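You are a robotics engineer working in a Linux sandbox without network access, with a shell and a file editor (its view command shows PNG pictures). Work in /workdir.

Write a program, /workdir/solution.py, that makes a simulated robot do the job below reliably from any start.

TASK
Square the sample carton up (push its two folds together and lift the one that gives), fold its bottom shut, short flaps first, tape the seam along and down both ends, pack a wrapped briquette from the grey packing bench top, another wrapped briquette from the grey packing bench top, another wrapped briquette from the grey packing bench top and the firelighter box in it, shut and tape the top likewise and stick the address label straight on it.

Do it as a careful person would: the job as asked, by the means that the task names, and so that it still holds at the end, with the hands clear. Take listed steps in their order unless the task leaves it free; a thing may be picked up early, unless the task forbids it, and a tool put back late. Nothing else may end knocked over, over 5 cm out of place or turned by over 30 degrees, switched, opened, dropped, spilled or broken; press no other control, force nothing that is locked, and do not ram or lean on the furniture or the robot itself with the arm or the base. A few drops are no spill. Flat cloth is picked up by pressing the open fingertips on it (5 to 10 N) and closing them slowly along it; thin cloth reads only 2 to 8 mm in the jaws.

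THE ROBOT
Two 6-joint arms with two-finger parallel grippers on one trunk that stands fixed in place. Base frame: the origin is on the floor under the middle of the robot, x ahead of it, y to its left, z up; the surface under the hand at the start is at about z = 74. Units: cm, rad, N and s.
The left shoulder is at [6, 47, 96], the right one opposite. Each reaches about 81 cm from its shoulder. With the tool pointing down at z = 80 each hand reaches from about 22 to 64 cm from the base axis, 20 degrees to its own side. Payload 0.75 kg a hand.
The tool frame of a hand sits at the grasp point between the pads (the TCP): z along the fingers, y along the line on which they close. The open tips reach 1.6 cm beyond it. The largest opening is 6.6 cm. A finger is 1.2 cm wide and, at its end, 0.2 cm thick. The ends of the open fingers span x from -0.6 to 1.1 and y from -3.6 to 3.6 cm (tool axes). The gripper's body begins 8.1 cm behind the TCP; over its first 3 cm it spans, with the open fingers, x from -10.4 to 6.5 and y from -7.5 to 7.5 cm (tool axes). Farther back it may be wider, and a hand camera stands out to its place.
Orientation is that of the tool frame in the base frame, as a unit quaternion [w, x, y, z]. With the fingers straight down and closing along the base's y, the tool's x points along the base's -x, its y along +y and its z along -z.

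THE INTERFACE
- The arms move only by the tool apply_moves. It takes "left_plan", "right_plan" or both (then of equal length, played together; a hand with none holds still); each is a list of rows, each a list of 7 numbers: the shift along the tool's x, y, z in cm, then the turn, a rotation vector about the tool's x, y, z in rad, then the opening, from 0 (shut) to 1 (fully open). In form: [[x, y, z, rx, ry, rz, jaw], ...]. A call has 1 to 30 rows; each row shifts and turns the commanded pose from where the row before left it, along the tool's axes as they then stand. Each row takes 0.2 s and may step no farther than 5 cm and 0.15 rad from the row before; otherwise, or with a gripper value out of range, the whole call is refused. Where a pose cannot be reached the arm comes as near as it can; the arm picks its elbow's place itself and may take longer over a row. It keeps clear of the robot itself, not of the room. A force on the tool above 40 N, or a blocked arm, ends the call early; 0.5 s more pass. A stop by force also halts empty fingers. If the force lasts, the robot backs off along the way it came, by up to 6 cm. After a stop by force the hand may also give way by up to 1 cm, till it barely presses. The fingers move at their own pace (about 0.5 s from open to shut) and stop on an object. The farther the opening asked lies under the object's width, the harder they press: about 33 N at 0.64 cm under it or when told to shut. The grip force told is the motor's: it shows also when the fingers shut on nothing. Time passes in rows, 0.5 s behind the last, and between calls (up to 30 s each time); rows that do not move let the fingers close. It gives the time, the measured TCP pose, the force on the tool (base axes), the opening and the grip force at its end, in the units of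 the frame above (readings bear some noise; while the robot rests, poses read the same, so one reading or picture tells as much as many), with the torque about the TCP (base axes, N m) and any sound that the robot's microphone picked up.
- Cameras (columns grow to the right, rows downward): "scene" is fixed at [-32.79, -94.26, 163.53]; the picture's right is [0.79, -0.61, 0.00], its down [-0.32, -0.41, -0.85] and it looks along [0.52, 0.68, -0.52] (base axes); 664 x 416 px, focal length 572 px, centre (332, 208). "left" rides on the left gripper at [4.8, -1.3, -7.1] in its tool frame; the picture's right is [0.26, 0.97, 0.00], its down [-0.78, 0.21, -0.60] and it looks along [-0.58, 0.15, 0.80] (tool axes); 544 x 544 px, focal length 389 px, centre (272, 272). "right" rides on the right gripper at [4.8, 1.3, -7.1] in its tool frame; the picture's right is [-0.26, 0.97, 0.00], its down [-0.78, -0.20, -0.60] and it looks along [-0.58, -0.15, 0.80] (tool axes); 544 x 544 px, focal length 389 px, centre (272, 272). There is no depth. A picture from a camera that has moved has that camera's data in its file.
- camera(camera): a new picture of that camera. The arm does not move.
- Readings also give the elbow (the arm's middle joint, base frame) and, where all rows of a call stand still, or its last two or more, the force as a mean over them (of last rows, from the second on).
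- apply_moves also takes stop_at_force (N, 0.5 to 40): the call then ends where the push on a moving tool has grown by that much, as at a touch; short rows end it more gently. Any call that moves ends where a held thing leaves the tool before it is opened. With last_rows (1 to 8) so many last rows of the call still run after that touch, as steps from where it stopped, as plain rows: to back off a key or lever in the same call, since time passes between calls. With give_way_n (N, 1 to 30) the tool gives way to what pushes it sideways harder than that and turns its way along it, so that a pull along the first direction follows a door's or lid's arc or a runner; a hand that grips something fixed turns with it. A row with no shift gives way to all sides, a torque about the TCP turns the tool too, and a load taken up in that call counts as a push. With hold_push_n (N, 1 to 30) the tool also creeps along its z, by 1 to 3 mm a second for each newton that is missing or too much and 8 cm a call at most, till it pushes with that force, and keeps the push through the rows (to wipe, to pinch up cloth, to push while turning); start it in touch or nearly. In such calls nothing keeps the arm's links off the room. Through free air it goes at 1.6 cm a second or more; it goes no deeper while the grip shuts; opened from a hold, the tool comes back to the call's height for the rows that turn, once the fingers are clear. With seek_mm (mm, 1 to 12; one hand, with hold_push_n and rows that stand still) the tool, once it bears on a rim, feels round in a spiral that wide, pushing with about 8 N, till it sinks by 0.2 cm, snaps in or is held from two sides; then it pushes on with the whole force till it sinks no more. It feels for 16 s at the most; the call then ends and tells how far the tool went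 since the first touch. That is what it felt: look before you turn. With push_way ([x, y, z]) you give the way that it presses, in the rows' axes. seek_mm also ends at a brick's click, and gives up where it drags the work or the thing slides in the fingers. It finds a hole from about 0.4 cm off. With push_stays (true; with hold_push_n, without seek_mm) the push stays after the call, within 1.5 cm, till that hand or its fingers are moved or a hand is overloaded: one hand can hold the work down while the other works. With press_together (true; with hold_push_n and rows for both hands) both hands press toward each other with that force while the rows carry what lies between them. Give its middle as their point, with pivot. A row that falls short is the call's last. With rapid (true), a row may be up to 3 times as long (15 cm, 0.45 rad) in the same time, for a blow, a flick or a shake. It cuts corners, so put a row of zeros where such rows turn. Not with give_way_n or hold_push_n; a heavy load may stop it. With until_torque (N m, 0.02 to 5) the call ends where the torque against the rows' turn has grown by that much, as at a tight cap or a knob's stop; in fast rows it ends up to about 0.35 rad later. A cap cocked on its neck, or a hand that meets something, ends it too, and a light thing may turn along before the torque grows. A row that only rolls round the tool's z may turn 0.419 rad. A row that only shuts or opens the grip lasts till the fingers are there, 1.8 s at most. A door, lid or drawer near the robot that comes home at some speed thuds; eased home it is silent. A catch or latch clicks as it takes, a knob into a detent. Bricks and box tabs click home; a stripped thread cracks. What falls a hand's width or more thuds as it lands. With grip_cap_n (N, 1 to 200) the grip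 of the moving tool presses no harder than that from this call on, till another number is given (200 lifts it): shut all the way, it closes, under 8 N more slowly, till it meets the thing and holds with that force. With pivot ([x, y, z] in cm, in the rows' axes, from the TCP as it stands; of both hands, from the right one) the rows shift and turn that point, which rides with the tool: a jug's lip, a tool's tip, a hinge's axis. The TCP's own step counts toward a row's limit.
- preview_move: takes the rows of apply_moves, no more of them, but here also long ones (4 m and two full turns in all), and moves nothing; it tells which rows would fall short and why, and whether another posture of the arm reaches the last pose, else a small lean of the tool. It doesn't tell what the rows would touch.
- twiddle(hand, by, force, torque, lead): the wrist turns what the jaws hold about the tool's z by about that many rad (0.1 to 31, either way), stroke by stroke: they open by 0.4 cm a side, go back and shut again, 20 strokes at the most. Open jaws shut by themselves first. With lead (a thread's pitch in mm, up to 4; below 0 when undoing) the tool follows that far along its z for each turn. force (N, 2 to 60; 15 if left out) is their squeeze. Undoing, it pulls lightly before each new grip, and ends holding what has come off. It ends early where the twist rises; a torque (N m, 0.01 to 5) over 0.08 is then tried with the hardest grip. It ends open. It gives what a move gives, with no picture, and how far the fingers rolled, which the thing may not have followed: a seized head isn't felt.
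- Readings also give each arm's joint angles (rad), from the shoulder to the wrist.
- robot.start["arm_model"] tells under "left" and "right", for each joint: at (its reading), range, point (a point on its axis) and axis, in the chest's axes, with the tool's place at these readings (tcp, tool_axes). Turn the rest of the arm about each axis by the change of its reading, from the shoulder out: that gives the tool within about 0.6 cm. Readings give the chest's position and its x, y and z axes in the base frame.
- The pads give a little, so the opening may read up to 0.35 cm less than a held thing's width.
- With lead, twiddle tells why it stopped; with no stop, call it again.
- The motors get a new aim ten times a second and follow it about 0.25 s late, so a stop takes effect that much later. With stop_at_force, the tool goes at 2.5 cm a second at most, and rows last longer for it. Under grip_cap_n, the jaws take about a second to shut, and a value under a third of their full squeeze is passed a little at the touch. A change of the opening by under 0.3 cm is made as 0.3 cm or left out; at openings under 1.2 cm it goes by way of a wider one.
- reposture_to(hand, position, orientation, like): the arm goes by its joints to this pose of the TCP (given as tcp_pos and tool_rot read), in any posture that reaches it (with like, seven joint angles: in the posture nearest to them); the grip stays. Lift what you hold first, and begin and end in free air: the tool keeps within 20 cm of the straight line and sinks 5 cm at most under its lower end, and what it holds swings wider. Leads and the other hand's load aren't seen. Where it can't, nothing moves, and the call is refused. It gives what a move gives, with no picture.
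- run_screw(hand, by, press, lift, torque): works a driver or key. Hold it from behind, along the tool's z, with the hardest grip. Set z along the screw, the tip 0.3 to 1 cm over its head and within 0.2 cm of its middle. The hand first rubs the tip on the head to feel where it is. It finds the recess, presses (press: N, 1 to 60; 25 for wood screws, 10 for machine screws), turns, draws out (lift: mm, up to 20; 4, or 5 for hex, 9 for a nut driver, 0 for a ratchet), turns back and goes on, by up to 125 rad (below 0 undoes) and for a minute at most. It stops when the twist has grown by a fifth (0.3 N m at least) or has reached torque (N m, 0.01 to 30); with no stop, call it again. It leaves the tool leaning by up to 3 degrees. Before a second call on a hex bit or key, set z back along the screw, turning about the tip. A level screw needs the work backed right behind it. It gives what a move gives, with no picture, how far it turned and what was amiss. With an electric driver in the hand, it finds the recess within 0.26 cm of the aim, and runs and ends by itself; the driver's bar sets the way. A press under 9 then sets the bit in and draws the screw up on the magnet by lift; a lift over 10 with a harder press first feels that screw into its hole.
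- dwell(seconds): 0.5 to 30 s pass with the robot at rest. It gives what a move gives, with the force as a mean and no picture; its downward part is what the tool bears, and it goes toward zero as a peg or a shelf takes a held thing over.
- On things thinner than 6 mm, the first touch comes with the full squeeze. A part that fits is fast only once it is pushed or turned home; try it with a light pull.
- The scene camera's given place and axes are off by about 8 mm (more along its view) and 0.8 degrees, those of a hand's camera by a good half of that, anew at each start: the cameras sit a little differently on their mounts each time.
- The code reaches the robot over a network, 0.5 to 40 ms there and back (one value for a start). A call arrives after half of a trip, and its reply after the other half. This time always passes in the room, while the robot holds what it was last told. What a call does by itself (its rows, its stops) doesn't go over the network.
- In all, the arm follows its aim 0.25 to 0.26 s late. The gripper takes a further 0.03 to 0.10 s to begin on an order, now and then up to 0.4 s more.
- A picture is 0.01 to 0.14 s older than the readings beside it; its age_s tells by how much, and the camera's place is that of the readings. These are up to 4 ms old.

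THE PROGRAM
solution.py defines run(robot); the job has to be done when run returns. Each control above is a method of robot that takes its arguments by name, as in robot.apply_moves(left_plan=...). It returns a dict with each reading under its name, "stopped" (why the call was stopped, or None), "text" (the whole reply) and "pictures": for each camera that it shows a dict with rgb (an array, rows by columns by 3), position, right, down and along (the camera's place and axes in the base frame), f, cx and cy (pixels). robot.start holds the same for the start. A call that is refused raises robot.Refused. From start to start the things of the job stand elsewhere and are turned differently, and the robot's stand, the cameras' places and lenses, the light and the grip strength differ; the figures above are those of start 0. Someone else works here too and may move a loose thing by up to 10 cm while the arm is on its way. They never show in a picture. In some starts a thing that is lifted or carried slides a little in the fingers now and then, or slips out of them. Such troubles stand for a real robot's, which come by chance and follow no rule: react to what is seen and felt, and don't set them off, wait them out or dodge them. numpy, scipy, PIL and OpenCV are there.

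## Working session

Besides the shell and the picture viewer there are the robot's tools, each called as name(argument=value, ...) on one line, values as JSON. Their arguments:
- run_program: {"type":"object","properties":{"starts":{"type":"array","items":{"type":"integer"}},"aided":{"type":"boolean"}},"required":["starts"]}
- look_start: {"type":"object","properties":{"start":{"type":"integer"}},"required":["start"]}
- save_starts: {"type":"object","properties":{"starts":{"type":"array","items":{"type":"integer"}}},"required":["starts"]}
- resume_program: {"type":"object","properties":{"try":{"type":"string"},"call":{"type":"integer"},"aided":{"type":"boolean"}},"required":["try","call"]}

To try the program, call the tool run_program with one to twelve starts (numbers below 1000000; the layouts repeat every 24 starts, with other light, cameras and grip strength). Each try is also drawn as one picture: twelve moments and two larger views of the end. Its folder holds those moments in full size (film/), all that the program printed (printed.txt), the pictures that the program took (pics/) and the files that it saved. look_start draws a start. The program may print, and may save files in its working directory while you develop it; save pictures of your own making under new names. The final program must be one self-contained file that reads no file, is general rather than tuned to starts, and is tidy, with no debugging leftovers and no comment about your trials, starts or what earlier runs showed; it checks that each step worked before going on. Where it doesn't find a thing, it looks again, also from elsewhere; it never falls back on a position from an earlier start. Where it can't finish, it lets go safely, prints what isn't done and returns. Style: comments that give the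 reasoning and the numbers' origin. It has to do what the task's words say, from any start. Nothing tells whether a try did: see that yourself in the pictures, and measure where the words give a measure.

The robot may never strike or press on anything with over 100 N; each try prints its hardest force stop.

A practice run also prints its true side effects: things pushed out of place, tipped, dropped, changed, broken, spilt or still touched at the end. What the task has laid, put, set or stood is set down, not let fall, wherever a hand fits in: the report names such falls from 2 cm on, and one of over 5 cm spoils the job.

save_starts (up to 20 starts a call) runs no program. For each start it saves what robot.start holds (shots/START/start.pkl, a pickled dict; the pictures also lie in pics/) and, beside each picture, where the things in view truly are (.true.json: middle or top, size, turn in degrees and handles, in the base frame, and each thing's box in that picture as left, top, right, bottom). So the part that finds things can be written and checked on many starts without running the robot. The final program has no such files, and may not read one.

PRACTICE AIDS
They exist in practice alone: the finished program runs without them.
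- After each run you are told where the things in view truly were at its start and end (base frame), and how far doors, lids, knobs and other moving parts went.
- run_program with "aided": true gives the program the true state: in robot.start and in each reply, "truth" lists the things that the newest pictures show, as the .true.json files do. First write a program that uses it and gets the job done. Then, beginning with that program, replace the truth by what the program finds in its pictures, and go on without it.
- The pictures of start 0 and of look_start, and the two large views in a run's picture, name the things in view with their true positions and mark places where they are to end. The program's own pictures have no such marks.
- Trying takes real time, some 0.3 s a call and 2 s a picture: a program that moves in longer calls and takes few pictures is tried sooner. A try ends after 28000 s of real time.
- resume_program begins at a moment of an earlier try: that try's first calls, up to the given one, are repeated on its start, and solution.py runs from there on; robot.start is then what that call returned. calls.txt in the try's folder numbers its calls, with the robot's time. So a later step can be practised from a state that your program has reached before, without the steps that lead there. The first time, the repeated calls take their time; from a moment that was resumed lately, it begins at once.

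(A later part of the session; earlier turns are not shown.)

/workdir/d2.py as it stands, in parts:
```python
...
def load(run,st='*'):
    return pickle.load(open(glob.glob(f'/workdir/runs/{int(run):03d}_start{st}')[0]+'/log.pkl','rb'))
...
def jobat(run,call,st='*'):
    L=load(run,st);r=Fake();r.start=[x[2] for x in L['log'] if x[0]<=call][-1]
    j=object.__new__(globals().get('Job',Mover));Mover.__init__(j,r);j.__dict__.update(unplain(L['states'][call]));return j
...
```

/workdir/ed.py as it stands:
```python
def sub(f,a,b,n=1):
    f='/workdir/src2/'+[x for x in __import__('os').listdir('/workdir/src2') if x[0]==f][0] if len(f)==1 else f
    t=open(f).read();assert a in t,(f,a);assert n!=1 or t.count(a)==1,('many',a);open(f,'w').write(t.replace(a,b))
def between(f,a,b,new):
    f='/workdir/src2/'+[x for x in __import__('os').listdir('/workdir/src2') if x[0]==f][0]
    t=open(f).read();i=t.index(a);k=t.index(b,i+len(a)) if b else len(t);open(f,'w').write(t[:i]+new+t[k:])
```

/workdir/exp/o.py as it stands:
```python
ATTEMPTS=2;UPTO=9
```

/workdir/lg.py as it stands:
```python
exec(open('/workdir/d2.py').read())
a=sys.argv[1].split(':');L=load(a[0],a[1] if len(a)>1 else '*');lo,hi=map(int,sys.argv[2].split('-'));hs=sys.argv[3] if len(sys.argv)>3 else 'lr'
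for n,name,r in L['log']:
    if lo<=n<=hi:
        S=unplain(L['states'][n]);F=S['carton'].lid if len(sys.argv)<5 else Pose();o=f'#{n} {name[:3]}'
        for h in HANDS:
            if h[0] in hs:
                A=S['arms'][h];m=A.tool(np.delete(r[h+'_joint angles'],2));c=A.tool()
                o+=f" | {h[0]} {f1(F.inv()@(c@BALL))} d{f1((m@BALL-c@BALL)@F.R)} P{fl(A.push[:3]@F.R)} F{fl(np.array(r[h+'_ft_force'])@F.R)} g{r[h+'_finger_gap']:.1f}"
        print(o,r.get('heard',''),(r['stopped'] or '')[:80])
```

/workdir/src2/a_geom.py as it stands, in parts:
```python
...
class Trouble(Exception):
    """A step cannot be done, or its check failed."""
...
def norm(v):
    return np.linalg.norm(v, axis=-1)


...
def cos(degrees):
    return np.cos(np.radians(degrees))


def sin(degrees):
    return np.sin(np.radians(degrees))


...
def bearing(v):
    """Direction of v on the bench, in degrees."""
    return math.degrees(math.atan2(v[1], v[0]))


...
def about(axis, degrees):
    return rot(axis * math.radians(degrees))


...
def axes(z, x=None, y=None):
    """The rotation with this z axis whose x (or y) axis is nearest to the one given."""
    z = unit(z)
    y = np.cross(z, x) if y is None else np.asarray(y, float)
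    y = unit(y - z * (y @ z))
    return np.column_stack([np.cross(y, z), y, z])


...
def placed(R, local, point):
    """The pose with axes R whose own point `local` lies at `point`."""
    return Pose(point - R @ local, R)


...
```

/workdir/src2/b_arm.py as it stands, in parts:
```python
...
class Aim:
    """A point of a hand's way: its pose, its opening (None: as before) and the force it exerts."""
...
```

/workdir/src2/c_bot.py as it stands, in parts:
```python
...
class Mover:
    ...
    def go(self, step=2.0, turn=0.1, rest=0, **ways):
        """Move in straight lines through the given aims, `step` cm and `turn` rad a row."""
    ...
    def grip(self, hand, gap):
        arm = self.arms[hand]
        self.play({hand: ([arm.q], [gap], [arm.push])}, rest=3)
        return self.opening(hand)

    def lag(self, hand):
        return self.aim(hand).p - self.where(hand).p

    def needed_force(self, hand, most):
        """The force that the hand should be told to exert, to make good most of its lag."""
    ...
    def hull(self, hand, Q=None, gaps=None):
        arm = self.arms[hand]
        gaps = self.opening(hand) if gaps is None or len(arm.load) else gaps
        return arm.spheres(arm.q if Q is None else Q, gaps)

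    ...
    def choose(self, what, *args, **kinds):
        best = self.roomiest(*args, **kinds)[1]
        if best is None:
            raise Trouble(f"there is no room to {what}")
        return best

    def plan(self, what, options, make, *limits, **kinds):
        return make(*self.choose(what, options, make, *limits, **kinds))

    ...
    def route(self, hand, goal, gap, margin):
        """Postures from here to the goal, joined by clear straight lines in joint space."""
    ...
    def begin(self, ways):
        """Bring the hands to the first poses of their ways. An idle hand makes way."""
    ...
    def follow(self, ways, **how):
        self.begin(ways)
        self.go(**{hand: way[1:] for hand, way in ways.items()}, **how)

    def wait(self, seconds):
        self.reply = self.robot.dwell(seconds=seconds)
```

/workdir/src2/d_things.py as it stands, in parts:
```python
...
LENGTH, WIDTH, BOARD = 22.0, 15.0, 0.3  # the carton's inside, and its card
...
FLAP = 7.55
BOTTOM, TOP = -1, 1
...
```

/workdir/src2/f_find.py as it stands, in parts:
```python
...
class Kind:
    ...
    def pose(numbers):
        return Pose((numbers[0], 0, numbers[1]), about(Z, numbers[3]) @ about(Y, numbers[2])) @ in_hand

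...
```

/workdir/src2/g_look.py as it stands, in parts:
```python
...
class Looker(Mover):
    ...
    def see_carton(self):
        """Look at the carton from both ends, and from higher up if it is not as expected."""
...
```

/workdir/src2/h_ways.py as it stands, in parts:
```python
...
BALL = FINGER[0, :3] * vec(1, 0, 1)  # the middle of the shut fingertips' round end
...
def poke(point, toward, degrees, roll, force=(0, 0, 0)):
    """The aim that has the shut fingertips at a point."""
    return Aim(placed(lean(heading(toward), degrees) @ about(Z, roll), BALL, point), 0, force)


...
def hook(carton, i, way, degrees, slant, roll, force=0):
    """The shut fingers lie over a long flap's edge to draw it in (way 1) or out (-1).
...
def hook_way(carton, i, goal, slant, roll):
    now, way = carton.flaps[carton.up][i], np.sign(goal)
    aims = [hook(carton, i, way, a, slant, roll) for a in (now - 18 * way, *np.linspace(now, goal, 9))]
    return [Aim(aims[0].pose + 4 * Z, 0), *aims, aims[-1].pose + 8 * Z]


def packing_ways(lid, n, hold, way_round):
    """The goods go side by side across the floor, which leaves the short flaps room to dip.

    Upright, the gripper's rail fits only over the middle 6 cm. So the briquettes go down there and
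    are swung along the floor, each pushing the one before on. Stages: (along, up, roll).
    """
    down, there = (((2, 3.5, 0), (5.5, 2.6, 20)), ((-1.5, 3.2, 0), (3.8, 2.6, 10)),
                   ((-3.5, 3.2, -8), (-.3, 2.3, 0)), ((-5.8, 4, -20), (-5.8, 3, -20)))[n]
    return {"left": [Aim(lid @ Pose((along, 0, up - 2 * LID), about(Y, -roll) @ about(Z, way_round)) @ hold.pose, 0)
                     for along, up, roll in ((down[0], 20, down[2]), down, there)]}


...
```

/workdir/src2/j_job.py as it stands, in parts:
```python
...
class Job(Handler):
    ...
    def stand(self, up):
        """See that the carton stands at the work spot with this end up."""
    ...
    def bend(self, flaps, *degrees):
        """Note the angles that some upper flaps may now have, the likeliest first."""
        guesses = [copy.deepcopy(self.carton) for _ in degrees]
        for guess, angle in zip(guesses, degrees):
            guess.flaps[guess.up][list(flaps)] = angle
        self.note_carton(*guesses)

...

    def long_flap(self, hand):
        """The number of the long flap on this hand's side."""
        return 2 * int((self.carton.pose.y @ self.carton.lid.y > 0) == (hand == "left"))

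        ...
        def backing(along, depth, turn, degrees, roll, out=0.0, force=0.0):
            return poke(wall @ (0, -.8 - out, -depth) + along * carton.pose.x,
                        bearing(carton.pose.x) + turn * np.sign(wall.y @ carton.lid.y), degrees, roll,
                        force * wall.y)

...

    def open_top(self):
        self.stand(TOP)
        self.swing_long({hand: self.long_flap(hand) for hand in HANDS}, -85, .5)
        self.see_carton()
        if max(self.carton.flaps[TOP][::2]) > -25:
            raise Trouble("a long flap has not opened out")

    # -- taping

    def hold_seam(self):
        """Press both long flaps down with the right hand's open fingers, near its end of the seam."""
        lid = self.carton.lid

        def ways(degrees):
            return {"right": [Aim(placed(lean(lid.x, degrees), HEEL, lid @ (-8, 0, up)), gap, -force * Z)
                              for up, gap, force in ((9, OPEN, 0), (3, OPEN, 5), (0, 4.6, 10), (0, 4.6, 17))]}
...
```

```bash
cd /workdir && cat ed.py && cat > tmp/e1.py <<'EOF'
exec(open('/workdir/ed.py').read())
s=open('/workdir/src2/j_job.py').read()
a=s.index('    def long_flap(self, hand):');b=s.index('    # -- taping')
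new='''    def long_flaps(self):
        """The numbers of the long flaps: the one toward the robot, then the far one."""
        return (2, 0) if self.carton.pose.y @ self.carton.lid.y > 0 else (0, 2)

    def back_wall(self, i):
        """Set the right hand's fingertips against a long wall. Gives their way off it."""
        wall, lid = self.carton.flap(self.carton.up, i, 0), self.carton.lid

        def ways(along, depth, turn, degrees, roll):
            toward = bearing(lid.x) + turn * np.sign(wall.y @ lid.y)
            return {"right": [poke(wall @ (0, -.8 - out, -depth) + along * lid.x, toward, degrees, roll)
                              for out in (2.5, 0)]}

        options = itertools.product((-5.5, -7.5, -9.3), (2, 4), (35, 50, 25, 70), (55, 70, 45, 35),
                                    (0, 90, -90, 180))
        chosen = self.plan("back the carton", options, ways, .1, -1, poke=("carton",))
        self.follow(chosen, step=.7)
        return chosen["right"][:1]

    def pinch_flap(self, i):
        """Hold the carton down on the bench by an upright long flap. Gives the hand's way off it."""
        chosen = self.plan("hold the carton down", itertools.product((42, 47, 52, 58), (6, 6.5), (0, 180)),
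                           lambda *how: {"right": pinch_way(self.carton, i, *how)}, .5, -1, touch=("carton",))
        self.follow(chosen, step=.7, rest=2)
        self.grip("right", 0)
        self.go(right=Aim(self.aim("right"), 0, -20 * Z))
        return chosen["right"][::-1]

    def swing_long(self, i, goal, seconds):
        """The left hand swings a long flap to `goal` degrees; the right steadies the other side.

        The crease takes 6 to 9 N, under which the arms give way by centimetres. So the force is
        sent along with each aim, and corrected by how far the hand lags.
        """
        carton, way, across = self.carton, np.sign(goal), self.carton.lid.y
        off = self.back_wall(2 - i) if way > 0 else self.pinch_flap(2 - i)
        steady, weight = self.aim("right"), self.arms["right"].push[:3]
        options = itertools.product((0, 20, -20, 35, -35, 50, -50), (0, 180, 90, -90))
        how = self.choose("fold a long flap", options,
                          lambda *how: {"left": hook_way(carton, i, goal, *how), "right": steady},
                          .7, -1.5, touch=("carton",))
        whole = hook_way(carton, i, goal, *how)
        self.follow({"left": whole[:3], "right": [steady, steady]})
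        self.bend([i], .55 * goal, .3 * goal, 0, -42)
        aim, extra, done, first = whole[2], np.zeros(3), 0, carton.flaps[carton.up][i]
        count = math.ceil(abs(goal - first) / 8)
        for _ in range(2 * count + 4):
            done += norm(self.lag("left")) < 1.1
            if done > count + 1:
                self.wait(seconds)
                break
            extra += self.needed_force("left", 15) - aim.push[:3]
            aim = hook(carton, i, way, np.interp(done, (0, count), (first, goal)), *how, min(4 * done, 7))
            aim.push[:3] += extra
            # The bench's friction takes what the right hand does not.
            against = (.9 if way > 0 else .3) * (aim.push[:3] @ across) * across
            self.go(step=.7, left=aim, right=Aim(steady, 0, weight - against))
        self.go(step=.7, left=whole[-1], right=Aim(steady, 0, weight))
        self.go(step=.7, right=off)

    def fold_long(self, end):
        """Held flat for 25 s, a long flap springs back only to 52 degrees. From 45 degrees on, one
        open hand can press both down."""
        self.stand(end)
        # A flap that was opened out goes first, since it hangs over a wall that is to be backed.
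        for i in sorted(self.long_flaps(), key=lambda i: self.carton.flaps[end][i] > -15):
            if self.carton.flaps[end][i] < 44:
                self.swing_long(i, 92, 25)
                self.see_carton()
            if self.carton.flaps[end][i] < 44:
                raise Trouble("a long flap has not folded")

    def open_top(self):
        """The gripper fits into the carton only with its mount out over a long wall."""
        self.stand(TOP)
        far = self.long_flaps()[1]
        self.swing_long(far, -88, 3)
        self.see_carton()
        if self.carton.flaps[TOP][far] > -33:
            raise Trouble("the far flap has not opened out")

'''
open('/workdir/src2/j_job.py','w').write(s[:a]+new+s[b:])
sub('h','def packing_ways(','''def pinch_way(carton, i, degrees, height, roll):
    """The open jaws come down astride a long flap, opposite to where `hook` meets the other one."""
    flap, x = carton.flap(carton.up, i), carton.pose.x
    R = axes(x * sin(degrees) - flap.z * cos(degrees), y=np.cross(flap.z, x)) @ about(Z, roll)
    return [Aim(placed(R, BALL, flap @ (0, -BOARD / 2, up) - 5.5 * x), 4) for up in (FLAP + 3, height)]


def packing_ways(''')
EOF
python3 tmp/e1.py; cat src2/g_look.py
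```

```text
def sub(f,a,b,n=1):
    f='/workdir/src2/'+[x for x in __import__('os').listdir('/workdir/src2') if x[0]==f][0] if len(f)==1 else f
    t=open(f).read();assert a in t,(f,a);assert n!=1 or t.count(a)==1,('many',a);open(f,'w').write(t.replace(a,b))
def between(f,a,b,new):
    f='/workdir/src2/'+[x for x in __import__('os').listdir('/workdir/src2') if x[0]==f][0]
    t=open(f).read();i=t.index(a);k=t.index(b,i+len(a)) if b else len(t);open(f,'w').write(t[:i]+new+t[k:])


# ----------------------------------------------------------------------------------------------
# Looking for the things
# ----------------------------------------------------------------------------------------------

def camera_pose(picture):
    return Pose(picture["position"], axes(picture["along"], x=picture["right"]))


class Looker(Mover):
    def __init__(self, robot):
        super().__init__(robot)
        self.things = {}  # the poses of the loose things on the bench
        self.front = self.usable = None  # the bench's front edge, and its free part on the map
        self.carton = None
        self.carton_was = []  # what else the carton may be like, if the last move of it failed

    def shoot(self, hand):
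        arm, other = self.arms[hand], OTHER[hand]
        picture = self.robot.camera(camera=hand)["pictures"][hand]
        # The picture's own pose is newer than the last move's readings.
        read = camera_pose(picture) @ arm.mount.inv()
        q = Arm(hand).solve(read.p[None], read.R[None], self.joints(hand)[3])[0]
        return View(picture, arm, q, self.opening(hand), self.hull(other, self.joints(other)))

    def viewpoint(self, hand, at, eye, roll):
        """The open hand's pose that shows `at` above the picture's middle, clear of the fingers."""
        arm = self.arms[hand]
        sight = axes(arm.camera.z - .2 * arm.camera.y, x=X)
        R = axes(at - eye, x=unit(arm.shoulder - eye) - Z) @ about(Z, roll) @ sight.T
        return {hand: [Aim(placed(R, arm.camera.p, eye), OPEN)]}

    def look(self, hand, at, eye):
        """A picture of a place from `eye`, or from as near to that as there is room."""
        easy = vec(28, 25 * self.arms[hand].side, 114)

        def way(part, roll):
            return self.viewpoint(hand, at, eye + part * (easy - eye), roll)

        options = itertools.product((0, .15, .3, .5, .75, 1), (0, 35, -35, 70, -70))
        self.begin(way(*self.choose("look", options, way, enough=2.5)))
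        self.wait(.5)
        return self.shoot(hand)

    def overview(self, x=37):
        """Pictures of the whole bench from above."""
        return [self.look(hand, vec(x, y, BENCH), vec(x - 9, eye, 115))
                for hand, y, eye in (("left", 62, 53), ("left", 34, 35), ("left", 8, 14),
                                     ("right", 0, -7), ("right", -20, -24), ("right", -40, -41))]

    def circle(self, hand, at):
        """Pictures of a place from seven postures that differ as much as the room allows."""
        postures, chosen, views = [], [self.arms[hand].q], []
        self.park(OTHER[hand])
        for eye in self.random.uniform((19, -30, 98), (55, 60, 122), (600, 3)):
            if 27 < norm(eye - at) < 55 and unit(eye - at)[2] > .5:
                room, paths = self.rate(self.viewpoint(hand, at, eye, self.random.uniform(-150, 150)), 3)
                postures += list(paths[hand]) if room > 3 else []
        for _ in range(min(7, len(postures))):
            apart = norm((np.array(postures)[:, None] - chosen) * vec(2, 2, 2, 1, 1.5, .6))
            chosen.append(postures[apart.min(1).argmax()])
        del chosen[0]
        while chosen:
            with contextlib.suppress(Trouble):  # one posture less does no harm
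                self.travel(hand, chosen.pop(norm(chosen - self.arms[hand].q).argmin()))
                self.wait(.5)
                views.append(self.shoot(hand))
        return views

    def survey(self):
        """Calibrate the arms on the flat carton, and find everything."""
        # Till more is known, keep above all that may stand on the bench and before the leaflet.
        self.world["room"] = [block(Pose(), (x, y, 0), (150, 150, z)) for x, y, z in
                              ((0, -150, 88), (56, -150, 102), (75, -150, 200), (-50, 68, 200))]
        for hand in HANDS:
            if self.arms[hand].mount is None:
                mount = self.where(hand).inv() @ camera_pose(self.robot.start["pictures"][hand])
                self.arms[hand].mount = self.arms[hand].camera = mount
        for hand in HANDS:
            self.settle(hand)
        self.park("right")
        views = self.overview(37 + self.random.uniform(-2, 2))
        for arm in self.arms.values():  # the bench makes up the bluer half of these pictures
            tones = np.hstack([view.tones()[:2, view.free > 0] for view in views if view.arm is arm])
            arm.cast = np.median(tones[:, tones[0] < np.median(tones[0])], axis=1)
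        guess = find_flat_carton(views)
        for hand in HANDS[::-1]:
            views += self.circle(hand, vec(guess[0], guess[1], BENCH))
        self.note_carton(calibrate(list(self.arms.values()), views, guess))
        self.front, self.usable, fixed = find_room(views)
        self.world.update(fixed)
        for name in KINDS:
            self.note(name, KINDS[name].find(views, self.free_cells(name)))
        for name in KINDS:
            if name not in self.things:
                self.seek(name)

    def note(self, name, pose):
        """Record where a thing lies on the bench, or with None that it is not there."""
        self.things.pop(name, None)
        self.world.pop(name, None)
        if pose is not None:
            self.things[name], self.world[name] = pose, KINDS[name].blocks(pose)

    def note_carton(self, carton, *instead):
        self.carton, self.carton_was, self.world["carton"] = carton, list(instead), carton.panels()

    def boxes(self, *but):
        return [box for name, boxes in self.world.items() if name not in ("bench", *but) for box in boxes]

    def free_cells(self, name, distance=1.5):
        return self.usable & away_from(self.boxes(name), distance)

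    def seek(self, name):
        """Look for a thing all over the bench, then from other places."""
        for x in (40, 32):
            self.note(name, KINDS[name].find(self.overview(x), self.free_cells(name)))
            if name in self.things:
                return
        raise Trouble(f"the {name} is not to be seen")

    def see(self, name, hand):
        """Look at a thing again: it may have rolled, or someone may have moved it."""
        for height, radius in ((27, 13), (41, 24)) if name in self.things else ():
            p = self.things[name].p
            view = self.look(hand, p, p + height * Z + 8 * unit(self.arms[hand].shoulder - p))
            pose = KINDS[name].find([view], self.free_cells(name) & (norm((MAP - p)[..., :2]) < radius))
            if pose is not None:
                return self.note(name, pose)
        return self.seek(name)

    def see_carton(self):
        """Look at the carton from both ends, and from higher up if it is not as expected."""
        lid, views, guesses = self.carton.lid, [], [self.carton] + self.carton_was
        busy = [hand for hand, arm in self.arms.items() if len(arm.load) or arm.push.any()]
        for eyes in (((-28, -6, 17), (24, 11, 19)), ((-26, 4, 30), (8, 14, 34))):
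            views += [self.look(hand, self.carton.pose.p, lid @ eye + 12 * (self.carton.skew < 9) * Z)
                      for hand, eye in zip(HANDS[::-1], eyes) if hand not in busy]
            fits = [fit_carton(views, guess) for guess in guesses]
            if max(share for _, share in fits) < .7:
                fits += [fit_carton(views, place_carton(views, guess)) for guess in guesses]
            carton, share = max(fits, key=lambda found: found[1])
            if share > (.7 if len(views) < 3 else .5):
                self.note_carton(carton)
                return views
        raise Trouble("the carton is not to be made out")
```

```bash
cd /workdir && cat > tmp/e1.py <<'EOF'
exec(open('/workdir/ed.py').read())
between('j','    def back_wall(self, i):','    def fold_long(self','''    def backing(self, i):
        """The right hand's way that sets its fingertips against a long wall."""
        wall, lid = self.carton.flap(self.carton.up, i, 0), self.carton.lid

        def ways(along, depth, turn, degrees, roll):
            toward = bearing(lid.x) + turn * np.sign(wall.y @ lid.y)
            return {"right": [poke(wall @ (0, -.8 - out, -depth) + along * lid.x, toward, degrees, roll)
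                              for out in (2.5, 0)]}

        options = itertools.product((-5.5, -7.5, -9.3), (2, 4), (35, 50, 25, 70), (55, 70, 45, 35),
                                    (0, 90, -90, 180))
        return self.plan("back the carton", options, ways, .1, -1, poke=("carton",))["right"]

    def holding_down(self, i):
        """The right hand's way that presses the empty carton on the bench by an upright long flap."""
        return self.plan("hold the carton down", itertools.product((42, 47, 52, 58), (5.8, 6.3), (0, 180)),
                         lambda *how: {"right": pinch_way(self.carton, i, *how)},
                         .5, -1, touch=("carton",))["right"]

    def swing_long(self, i, goal, seconds, steady):
        """The left hand swings a long flap to `goal` degrees, the right going the way `steady` first.

        The crease takes 6 to 9 N, under which the arms give way by centimetres. So the force is
        sent along with each aim, and corrected by how far the hand lags.
        """
        carton, way, across = self.carton, np.sign(goal), self.carton.lid.y
        options = itertools.product((0, 20, -20, 35, -35, 50, -50), (0, 180, 90, -90))
        how = self.choose("fold a long flap", options,
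                          lambda *how: {"left": hook_way(carton, i, goal, *how), "right": steady[-1]},
                          .7, -1.5, touch=("carton",))
        whole = hook_way(carton, i, goal, *how)
        self.begin({"left": whole, "right": steady})
        self.go(step=.7, right=steady[1:])
        self.go(left=whole[1:3])
        self.bend([i], .55 * goal, .3 * goal, 0, -44)
        aim, extra, done, first = whole[2], np.zeros(3), 0, carton.flaps[carton.up][i]
        count = math.ceil(abs(goal - first) / 8)
        for _ in range(2 * count + 4):
            done += norm(self.lag("left")) < 1.1
            if done > count + 1:
                self.wait(seconds)
                break
            extra += self.needed_force("left", 15) - aim.push[:3]
            aim = hook(carton, i, way, np.interp(done, (0, count), (first, goal)), *how, min(4 * done, 7))
            aim.push[:3] += extra
            # Held down, the carton gets most of the counterforce from the bench.
            counter = -(.9 if way > 0 else .3) * (aim.push[:3] @ across) * across
            self.go(step=.7, left=aim, right=Aim(steady[-1].pose, 0, steady[-1].push[:3] + counter))
        self.go(step=.7, left=whole[-1], right=steady[-1])
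        self.go(step=.7, right=steady[::-1])

''')
sub('j','self.swing_long(i, 92, 25)','self.swing_long(i, 92, 25, self.backing(2 - i))')
sub('j','self.swing_long(far, -88, 3)','self.swing_long(far, -88, 3, self.holding_down(2 - far))')
sub('h','''    return [Aim(placed(R, BALL, flap @ (0, -BOARD / 2, up) - 5.5 * x), 4) for up in (FLAP + 3, height)]''','''    return [Aim(placed(R, BALL, flap @ (0, -BOARD / 2, height + up) - 5.5 * x), gap, -force * Z)
            for up, gap, force in ((5, 4, 0), (0, 4, 0), (0, 4, 0), *[(0, 0, 0)] * 4, (0, 0, 20))]''')
sub('h','''"""The open jaws come down astride a long flap, opposite to where `hook` meets the other one."""''','''"""The jaws take a long flap, opposite to where `hook` meets the other one, and press it down."""''')
EOF
python3 tmp/e1.py; ./m; time L=2 U=9 ./py sim.py 27 2>&1 | sed -n '/== 4/,$p'
```

```text
== 4 fold the bottom's long flaps @69 t=125.5
   back the carton [-5.5, 2, 35, 55, 90] 0.2  r/2: carton r1 s1 0.2;
   fold a long flap [0, 0] 1.5  l/17: r/17:
   back the carton [-5.5, 2, 35, 55, -90] 0.2  r/3: carton r2 s7 0.2;
   fold a long flap [0, 0] 1.3  l/17: r/17:
== 5 tack the bottom shut @122 t=125.5
   grasp the tape gun [-4] 2.0  l/4:
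   grasp the tape gun [-4] 2.0  l/4:
   hold the flaps [48] 2.3  r/9:
== 6 tape the bottom @158 t=125.5
   hold the carton [-4, 30, 50, 90] 0.2  r/10: kept free r0 s26 0.2;
== 7 turn the carton over and open its top @194 t=125.5
   turn the carton over [(20, -40, 40), (-20, -40, 28)] 1.5  l/39: r/39:
   hold the carton down [42, 5.8, 0] 3.2  r/15:
   fold a long flap [0, 180] 1.3  l/17: r/17:
== 8 pack the first briquette @231 t=125.5
   shift secon [30 -14] [30 0 -60]
END 261 125.5
real	0m7.382s
user	0m7.250s
sys	0m0.105s
```

```bash
cd /workdir && echo 'ATTEMPTS=2;UPTO=12' > exp/o.py && ./m 67 281
```

```text
(no output)
```

resume_program(try="067_start27", call=281, aided=true)

```text
start 27: the program ran to its end; ended at 1024 s after 184 calls; force stops 0; side effects: none; picture: runs/068_start27/film.png
truly, at the start (base frame, cm): wrapped briquette middle [29.9, -13.8, 75.9], turned -15.0 degrees; sample carton inside top [34.6, 29.6, 81.8], turned -78.0 degrees; wrapped briquette middle [27.6, -25.0, 75.9], turned -136.0 degrees; wrapped briquette middle [26.5, -3.2, 75.9], turned -23.0 degrees; firelighter box middle [40.0, -24.5, 75.5], turned -141.0 degrees; address label middle [47.0, -10.4, 81.5], turned -53.0 degrees; sample carton front bottom flap middle [30.3, 28.6, 74.2], turned to 0.0 degrees (shut 90.0, open 0.0); sample carton back bottom flap middle [33.5, 14.0, 75.1], turned to 0.0 degrees (shut 90.0, open 0.0); sample carton left bottom flap middle [29.9, 32.1, 74.8], turned to 0.0 degrees (shut 90.0, open 0.0); sample carton back wall middle [42.2, 15.9, 75.1], turned to 178.0 degrees (shut 90.0, open 0.0); sample carton left wall middle [38.2, 34.0, 74.8], turned to 2.0 degrees (shut 90.0, open 0.0); sample carton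 right bottom flap middle [34.6, 10.6, 74.4], turned to -0.0 degrees (shut 90.0, open 0.0); sample carton front top flap middle [47.6, 32.5, 74.2], turned to 0.0 degrees (shut 90.0, open 0.0); sample carton left top flap middle [46.5, 35.8, 74.8], turned to 0.0 degrees (shut 90.0, open 0.0); sample carton back top flap middle [50.8, 17.8, 75.1], turned to 0.0 degrees (shut 90.0, open 0.0); label feeder middle [49.1, -8.8, 77.7], turned -53.0 degrees
truly, at the end (base frame, cm): sample carton middle [43.7, 20.2, 79.2], turned -112.0 degrees; wrapped briquette middle [39.1, 30.4, 76.6], turned -18.0 degrees; wrapped briquette middle [38.2, 26.6, 76.6], turned -20.0 degrees; wrapped briquette middle [36.5, 23.0, 76.3], turned -20.0 degrees; firelighter box middle [33.9, 17.3, 76.2], turned 160.0 degrees; address label middle [47.0, -10.4, 81.5], turned -53.0 degrees; sample carton left top flap middle [40.6, 33.3, 87.7], turned to 0.0 degrees (shut 90.0, open 0.0); sample carton back top flap middle [29.4, 25.6, 88.1], turned to 1.0 degrees (shut 90.0, open 0.0); sample carton left wall middle [40.6, 33.3, 79.2], turned to 89.0 degrees (shut 90.0, open 0.0); sample carton back wall middle [29.3, 25.6, 79.2], turned to 91.0 degrees (shut 90.0, open 0.0); sample carton front top flap middle [46.5, 19.1, 86.7], turned to -51.9 degrees (shut 90.0, open 0.0); sample carton right top flap middle [32.4, 12.5, 87.7], turned to -0.0 degrees (shut 90.0, open 0.0); red tape gun middle [38.7, 53.3, 76.9], turned 16.0 degrees; sample carton left bottom flap middle [39.3, 29.7, 74.6], turned to 90.0 degrees (shut 90.0, open 0.0); grate middle [39.0, -53.2, 74.8], turned 0.0 degrees; narrow clay tile middle [51.9, -55.5, 79.0], turned -90.0 degrees
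truly, parts that move: sample carton front bottom flap turns from 90 (shut) to 0 (open) degrees: 0 at the start, 0 to 90.7 on the way, 90.3 at the end; sample carton back bottom flap turns from 90 (shut) to 0 (open) degrees: 0 at the start, 0 to 90.7 on the way, 90.2 at the end; sample carton left bottom flap turns from 90 (shut) to 0 (open) degrees: 0 at the start, 0 to 97.3 on the way, 90 at the end; sample carton back wall turns from 90 (shut) to 0 (open) degrees: 178 at the start, 91 to 178 on the way, 91 at the end; sample carton left wall turns from 90 (shut) to 0 (open) degrees: 2 at the start, 2 to 89 on the way, 89 at the end; sample carton right bottom flap turns from 90 (shut) to 0 (open) degrees: -0 at the start, -0 to 97.8 on the way, 90 at the end; sample carton front top flap turns from 90 (shut) to 0 (open) degrees: 0 at the start, -91.9 to 1.1 on the way, -51.9 at the end; sample carton left top flap turns from 90 (shut) to 0 (open) degrees: 0 at the start, 0 to 0 on the way, 0 at the end
== 7 turn the carton over and open its top @281 t=654.8
  #287 carton [35.1 19.4 67.3] 89 [90 82 90 82] sh 0.78 err [-0.2 -0.4 0.0 -0.7] true 89 [90 97 91 98]
#288 reposture left [ 0.    0.01  0.    0.01 -0.   -0.    0.  ]
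#289 reposture right [ 0.    0.02  0.    0.01 -0.    0.    0.  ]
  #300 carton [35.5 20.4 67.7] 89 [1 -1 1 -2] sh 0.78 err [-0.2 -0.4 0.0 -0.5] true 89 [1 0 2 -0]
#302 l [37.1 13.8 94.3] d [0.3 0.7 0.1] r1.3 F [-3.  3. -1.] g 0.0  {'left hand out of reach, approached as far as the arm can': 'row 13 (row 13: the arm would meet the other arm; short by 0.8 cm and 0.017 rad)'}
Trying to turn the carton over and open its top: it found no way there; nothing moved.
#303 reposture left [0.   0.02 0.   0.01 0.   0.   0.  ]
  #310 carton [35.5 20.4 67.7] 89 [1 -1 2 -2] sh 0.79 err [-0.2 -0.4 0.0 -0.5] true 89 [1 0 2 -0]
  #336 carton [35.5 20.4 68.1] 89 [-52 3 1 -2] sh 0.81 err [-0.2 -0.4 0.0 -0.3] true 89 [-52 0 2 -0]
== 8 pack the first briquette @336 t=762.6
  #342 carton [35.5 20.4 68.1] 89 [-52 2 1 -2] sh 0.80 err [-0.2 -0.4 0.0 -0.3] true 89 [-52 0 2 -0]
  #345 third briquette [27.3 -3.9 156.6] err [0.8 -0.7 -0.4]
== 9 pack the second briquette @356 t=802.6
  #362 carton [35.5 20.4 68.1] 89 [-51 4 1 -2] sh 0.78 err [-0.2 -0.4 0.0 -0.3] true 89 [-52 0 2 -0]
  #365 second briquette [28.5 -13.8 164.0] err [-1.4 0.0 -1.0]
  #380 second briquette [28.6 0.9 149.9] err [-0.2 -0.4 -0.1]
== 10 pack the third briquette @391 t=880.8
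  #397 carton [35.7 20.9 67.6] 89 [-51 3 1 -2] sh 0.77 err [-0.2 -0.4 0.0 -0.3] true 89 [-52 0 1 -0]
  #400 first briquette [27.3 -25.3 43.9] err [-0.3 -0.3 -0.1]
  #414 first briquette [29.6 0.1 150.5] err [-0.3 -0.4 0.5]
== 11 pack the firelighter box @425 t=950.5
  #431 carton [36.4 22.4 68.1] 89 [-51 2 2 -2] sh 0.77 err [-0.1 -0.5 0.0 -0.3] true 89 [-52 0 1 -0]
  #434 firelighter box [39.7 -25.0 39.0] err [-0.3 -0.5 -0.0]
  #451 firelighter box [29.5 0.2 152.1] err [-0.4 -0.4 1.1]
END 463 1023.6
```

View /workdir/runs/068_start27/film.png

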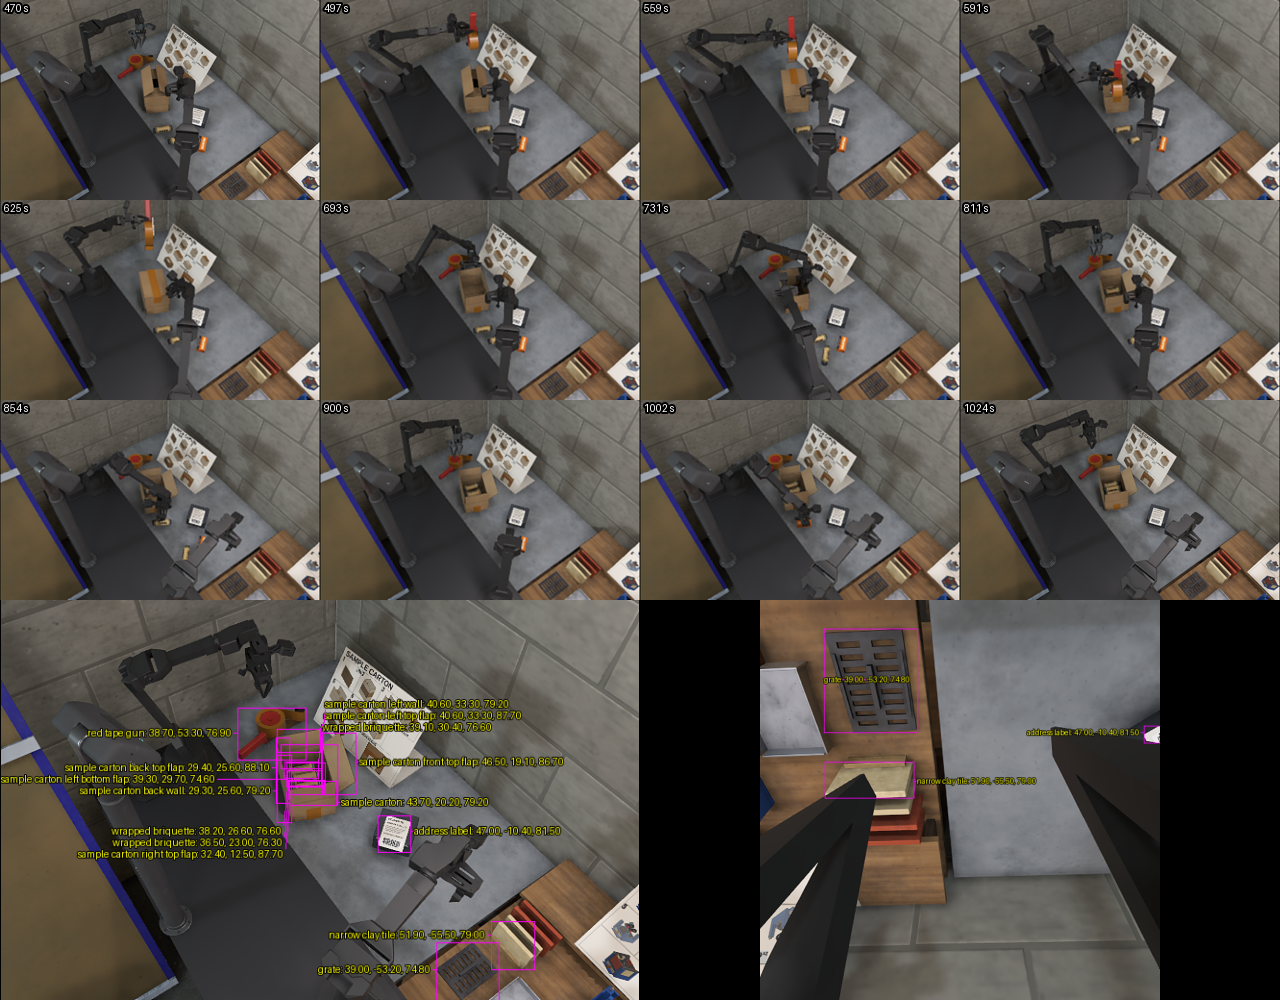

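```bash
cd /workdir && ./py lg.py 68 300-332 lr | cut -c1-170; cat d2.py | head -40
```

```text
#301 app | l [17.6 7.2 13.3] d[-0.1 0.3 -0.1] P[0 0 0] F[1 -2 -0] g6.6 | r [-5.6 7.4 10.7] d[-0.0 -0.1 0.5] P[0 0 0] F[-5 0 1] g4.0  
#302 app | l [-5.4 -3.8 8.7] d[0.7 -0.1 0.2] P[0 0 0] F[1 4 -1] g0.0 | r [-5.6 7.4 10.7] d[0.0 -0.1 0.5] P[0 0 0] F[-4 -0 -0] g4.0  
#303 rep | l [-5.4 -3.8 8.7] d[0.8 -0.1 0.1] P[0 0 0] F[-0 0 -1] g0.0 | r [-5.6 7.4 10.7] d[0.0 -0.1 0.5] P[0 0 0] F[-5 -0 -0] g4.0  
#304 app | l [-4.7 -3.8 8.8] d[0.0 0.0 -0.1] P[0 0 0] F[1 1 -1] g0.0 | r [-6.9 10.7 14.2] d[-0.0 0.1 -0.8] P[0 0 0] F[2 1 -3] g4.0  
#305 app | l [-4.7 -3.8 8.8] d[0.0 -0.1 -0.0] P[0 0 0] F[-0 0 -1] g0.0 | r [-20.3 -4.9 11.9] d[0.0 0.1 -0.0] P[0 0 0] F[1 0 1] g6.6  
#306 dwe | l [-4.7 -3.8 8.8] d[0.0 -0.1 -0.0] P[0 0 0] F[-0 -0 -1] g0.0 | r [-20.3 -4.9 11.9] d[-0.0 0.2 -0.1] P[0 0 0] F[1 0 1] g6.6  
#308 app | l [18.0 7.4 13.3] d[-0.1 -0.1 0.0] P[0 0 0] F[2 -4 -0] g6.6 | r [-20.3 -4.9 11.9] d[-0.1 0.2 -0.2] P[0 0 0] F[1 0 1] g6.6  
#309 dwe | l [18.0 7.4 13.3] d[-0.1 -0.0 0.1] P[0 0 0] F[2 -4 -2] g6.6 | r [-20.3 -4.9 11.9] d[-0.1 0.2 -0.2] P[0 0 0] F[0 -1 1] g6.6  
#311 app | l [18.0 7.4 13.3] d[-0.1 0.0 0.1] P[0 0 0] F[1 -4 -1] g6.6 | r [-5.6 7.3 10.6] d[-0.0 0.2 0.5] P[0 0 0] F[-6 -1 -1] g4.0  
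#312 app | l [-5.4 -3.8 8.7] d[0.0 0.0 0.1] P[0 0 0] F[2 3 -1] g0.0 | r [-5.6 7.3 10.6] d[0.0 0.2 0.5] P[0 0 0] F[-5 -1 -0] g4.0  
#313 app | l [-5.4 -3.8 8.7] d[-0.0 -0.1 0.2] P[0 0 0] F[1 4 -1] g0.0 | r [-5.6 7.5 5.7] d[0.0 -0.0 0.4] P[0 0 -20] F[3 1 25] g0.2  
#314 app | l [-5.4 -6.0 5.6] d[0.1 0.1 0.1] P[0 0 0] F[0 5 -1] g0.0 | r [-5.6 7.5 5.7] d[0.0 -0.0 0.3] P[0 0 -20] F[3 0 25] g0.2  
#315 app | l [-5.4 -7.0 5.7] d[-0.0 0.1 0.1] P[-0 -4 -2] F[1 7 -1] g0.0 | r [-5.6 7.5 5.7] d[0.0 0.1 0.3] P[-0 1 -20] F[5 -0 26] g0.2  
#316 app | l [-5.4 -8.0 5.7] d[-0.0 0.0 -0.1] P[-0 -7 -3] F[-0 8 -1] g0.0 | r [-5.6 7.5 5.7] d[0.0 0.2 0.3] P[-0 2 -20] F[3 -2 24] g0.2  
#317 app | l [-5.4 -9.0 5.5] d[-0.0 -0.0 -0.2] P[-0 -7 -3] F[-0 10 -1] g0.0 | r [-5.6 7.5 5.7] d[0.0 0.2 0.3] P[0 2 -20] F[3 -1 24] g0.2  
#318 app | l [-5.4 -9.8 5.2] d[-0.1 -0.0 0.2] P[-0 -7 -3] F[1 11 2] g0.0 | r [-5.6 7.5 5.7] d[0.0 0.2 0.3] P[0 2 -20] F[2 -2 23] g0.2  
#319 app | l [-5.4 -10.5 4.8] d[-0.1 0.1 0.1] P[-0 -6 -4] F[1 10 4] g0.0 | r [-5.6 7.5 5.7] d[0.0 0.1 0.3] P[-0 2 -20] F[1 -2 22] g0.2  
#320 app | l [-5.4 -11.1 4.4] d[0.1 -0.0 0.1] P[0 -6 -5] F[1 9 4] g0.0 | r [-5.6 7.5 5.7] d[0.0 0.1 0.4] P[0 2 -20] F[2 -2 23] g0.2  
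#321 app | l [-5.4 -11.7 3.9] d[0.0 0.2 -0.0] P[-0 -5 -6] F[2 8 5] g0.0 | r [-5.6 7.5 5.7] d[0.0 0.1 0.4] P[-0 2 -20] F[4 -1 24] g0.2  
#322 app | l [-5.4 -12.2 3.3] d[0.0 0.2 -0.1] P[-0 -5 -7] F[0 9 4] g0.0 | r [-5.6 7.5 5.7] d[-0.0 0.1 0.3] P[0 2 -20] F[6 -1 25] g0.2  
#323 app | l [-5.4 -12.6 2.7] d[0.0 0.1 -0.2] P[-1 -5 -7] F[1 10 4] g0.0 | r [-5.6 7.5 5.7] d[0.0 0.2 0.3] P[-0 2 -20] F[7 -1 25] g0.2  
#324 app | l [-5.4 -12.9 2.0] d[-0.0 0.1 -0.1] P[-1 -5 -7] F[1 9 4] g0.0 | r [-5.6 7.5 5.7] d[0.0 0.2 0.4] P[0 1 -20] F[7 -1 26] g0.2  
#325 app | l [-5.4 -13.1 1.3] d[0.0 0.1 -0.1] P[-1 -4 -7] F[1 6 4] g0.0 | r [-5.6 7.5 5.7] d[0.0 0.2 0.4] P[0 1 -20] F[4 -0 26] g0.2  
#326 app | l [-5.4 -13.3 0.6] d[0.0 0.1 -0.2] P[-1 -3 -6] F[-1 -4 3] g0.0 | r [-5.6 7.5 5.7] d[0.0 0.1 0.4] P[-0 1 -20] F[2 -0 26] g0.2  
#327 app | l [-5.4 -13.3 0.6] d[-0.0 0.0 -0.3] P[-1 -3 -6] F[-2 -5 4] g0.0 | r [-5.6 7.5 5.7] d[0.0 0.1 0.4] P[0 1 -20] F[5 -0 26] g0.2  
#328 dwe | l [-5.4 -13.3 0.6] d[0.0 0.0 -0.2] P[-1 -3 -6] F[-2 -4 3] g0.0 | r [-5.6 7.5 5.7] d[0.0 0.1 0.4] P[0 1 -20] F[4 -0 26] g0.2  
#329 app | l [-5.4 -13.3 8.6] d[0.0 0.1 -0.4] P[0 0 0] F[-0 -0 -2] g0.0 | r [-5.6 7.5 5.7] d[-0.0 0.1 0.4] P[0 0 -20] F[4 -0 22] g0.2  
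#330 app | l [-5.4 -13.3 8.6] d[0.1 0.1 -0.1] P[0 0 0] F[0 -1 -2] g0.0 | r [-5.6 7.3 10.6] d[-0.2 0.1 -0.8] P[0 0 0] F[1 1 -2] g4.0  
#331 app | l [-5.4 -13.3 8.6] d[0.0 0.0 -0.1] P[0 0 0] F[-1 -1 -0] g0.0 | r [-20.3 -4.9 11.9] d[-0.1 -0.1 -0.3] P[0 0 0] F[6 -2 1] g6.6  
#332 dwe | l [-5.4 -13.3 8.6] d[0.0 0.0 0.0] P[0 0 0] F[-1 -1 -2] g0.0 | r [-20.3 -4.9 11.9] d[-0.1 0.0 -0.3] P[0 0 0] F[6 -1 0] g6.6  
import glob,pickle,sys,json
from PIL import Image,ImageDraw
for _f in sorted(glob.glob('/workdir/src2/*.py'))+['/workdir/exp/dv.py']: exec(compile(open(_f).read(),_f,'exec'))
def load(run,st='*'):
    return pickle.load(open(glob.glob(f'/workdir/runs/{int(run):03d}_start{st}')[0]+'/log.pkl','rb'))
def sheet(ims,cols,name='a.png',scale=1.,labels=None):
    ims=[cv2.resize(np.ascontiguousarray(i),None,fx=scale,fy=scale,interpolation=cv2.INTER_AREA if scale<1 else cv2.INTER_CUBIC) for i in ims]
    h=max(i.shape[0] for i in ims);w=max(i.shape[1] for i in ims);S=np.zeros((h*-(-len(ims)//cols),w*cols,3),np.uint8)
    for k,i in enumerate(ims):
        if i.ndim==2: i=np.dstack([i]*3)
        if labels: cv2.putText(i,str(labels[k]),(3,14),0,.5,(0,255,0),1)
        S[k//cols*h:k//cols*h+i.shape[0],k%cols*w:k%cols*w+i.shape[1]]=i
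    Image.fromarray(S).save('/workdir/tmp/'+name)
class Fake:
    class Refused(Exception): pass
def jobat(run,call,st='*'):
    L=load(run,st);r=Fake();r.start=[x[2] for x in L['log'] if x[0]<=call][-1]
    j=object.__new__(globals().get('Job',Mover));Mover.__init__(j,r);j.__dict__.update(unplain(L['states'][call]));return j
def mkviews(run,st,j=None,sel=None):
    L=load(run,st);V=[]
    arms=j.arms if j else unplain(L['states'][max(L['states'])])['arms']
    for p in L['pics']:
        h=p['cam']
        if h=='scene' or (sel and not sel(p)): continue
        r=p['read'];q=lambda h:np.delete(r[h+'_joint angles'],2);o=OTHER[h]
        if arms[h].camera is None: arms[h].camera=arms[h].tool(q(h),False).inv()@Pose(p['position'],axes(p['along'],x=p['right']))
        v=View(p,arms[h],q(h),r[h+'_finger_gap'],arms[o].spheres(q(o),r[o+'_finger_gap']));v.truth=p['truth'];v.n=p['n'];v.pic=p;V.append(v)
    return V
def masked(v):
    im=v.rgb.copy();im[cv2.morphologyEx(v.free,cv2.MORPH_GRADIENT,np.ones((3,3)))>0]=(0,255,0);return np.clip(im,0,255).astype(np.uint8)
def prep(V):
    arms=[[v.arm for v in V if v.arm.hand==h][0] for h in HANDS]
    for a in arms:
        a.mount=a.camera;T=np.hstack([v.tones()[:2,v.free>0][:,::50] for v in V[:6] if v.arm is a]);a.cast=np.median(T[:,T[0]<np.median(T[0])],1)
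    return arms
def truths(V):
    T={};B={}
    for v in V:
        for t in v.truth or []:
            if t['name']=='wrapped briquette': B[tuple(t['centre'])]=t
```

```bash
cd /workdir && cat > tmp/t.py <<'EOF'
exec(open('/workdir/d2.py').read())
j=jobat(68,301);j2=jobat(68,302)
q0=j.arms['left'].q;q1=j2.arms['left'].q;print(q0,q1)
o=j.hull('right')
pts=j.route('left',q1,6.6,2.5);print(len(pts))
for t in np.linspace(.5,1,9):
    q=pts[-2]+(q1-pts[-2])*t;c,r=j.hull('left',q,0)
    d=norm(c[0][:,None]-o[0][0][None])-r[:,None]-o[1];k=np.unravel_index(d.argmin(),d.shape);print(round(t,2),k,d.min().round(1))
EOF
./py tmp/t.py; grep -n "^302\|^ 302" runs/068_start27/calls.txt | cut -c1-300
```

```text
[-0.09  0.1   1.85  0.47  1.63 -1.05] [ 0.84  0.37  1.46 -0.07  1.29  0.44]
3
0.5 (np.int64(12), np.int64(11)) 8.3
0.56 (np.int64(12), np.int64(12)) 7.3
0.62 (np.int64(12), np.int64(12)) 6.2
0.69 (np.int64(12), np.int64(12)) 5.2
0.75 (np.int64(12), np.int64(12)) 4.1
0.81 (np.int64(12), np.int64(12)) 3.2
0.88 (np.int64(12), np.int64(12)) 2.4
0.94 (np.int64(26), np.int64(11)) 1.7
1.0 (np.int64(26), np.int64(11)) 0.7
302:302 707.3 s apply_moves
```

```bash
cd /workdir && cat > tmp/e1.py <<'EOF'
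exec(open('/workdir/ed.py').read())
sub('j','''        self.begin({"left": whole, "right": steady})
        self.go(step=.7, right=steady[1:])
        self.go(left=whole[1:3])
''','''        self.follow({"right": steady}, step=.7)
        self.follow({"left": whole[:3]})
''')
sub('j','''            return {"right": [poke(wall @ (0, -.8 - out, -depth) + along * lid.x, toward, degrees, roll)
                              for out in (2.5, 0)]}''','''            return {"right": [poke(wall @ (0, -.8 - out, -depth) + along * lid.x, toward, degrees, roll,
                                   force * wall.y) for out, force in ((2.5, 0), (0, .1))]}''')
EOF
python3 tmp/e1.py; grep -n "^46[0-3]" runs/068_start27/calls.txt; ./py - <<'EOF'
exec(open('/workdir/d2.py').read())
L=load(68)
for n in range(458,464): s=L['states'][n];print(n,s['k'],s['packed'],list(s['held']))
EOF
```

```text
460:460 1016.0 s apply_moves
461:461 1020.3 s apply_moves
462:462 1022.7 s apply_moves
463:463 1023.6 s apply_moves
458 11 ['third briquette', 'second briquette', 'first briquette'] ['left']
459 11 ['third briquette', 'second briquette', 'first briquette'] ['left']
460 11 ['third briquette', 'second briquette', 'first briquette'] []
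461 11 ['third briquette', 'second briquette', 'first briquette', 'firelighter box'] []
462 12 ['third briquette', 'second briquette', 'first briquette', 'firelighter box'] []
463 12 ['third briquette', 'second briquette', 'first briquette', 'firelighter box'] []
```

```bash
cd /workdir && echo 'ATTEMPTS=2;UPTO=99' > exp/o.py && ./m 68 463
```

```text
(no output)
```

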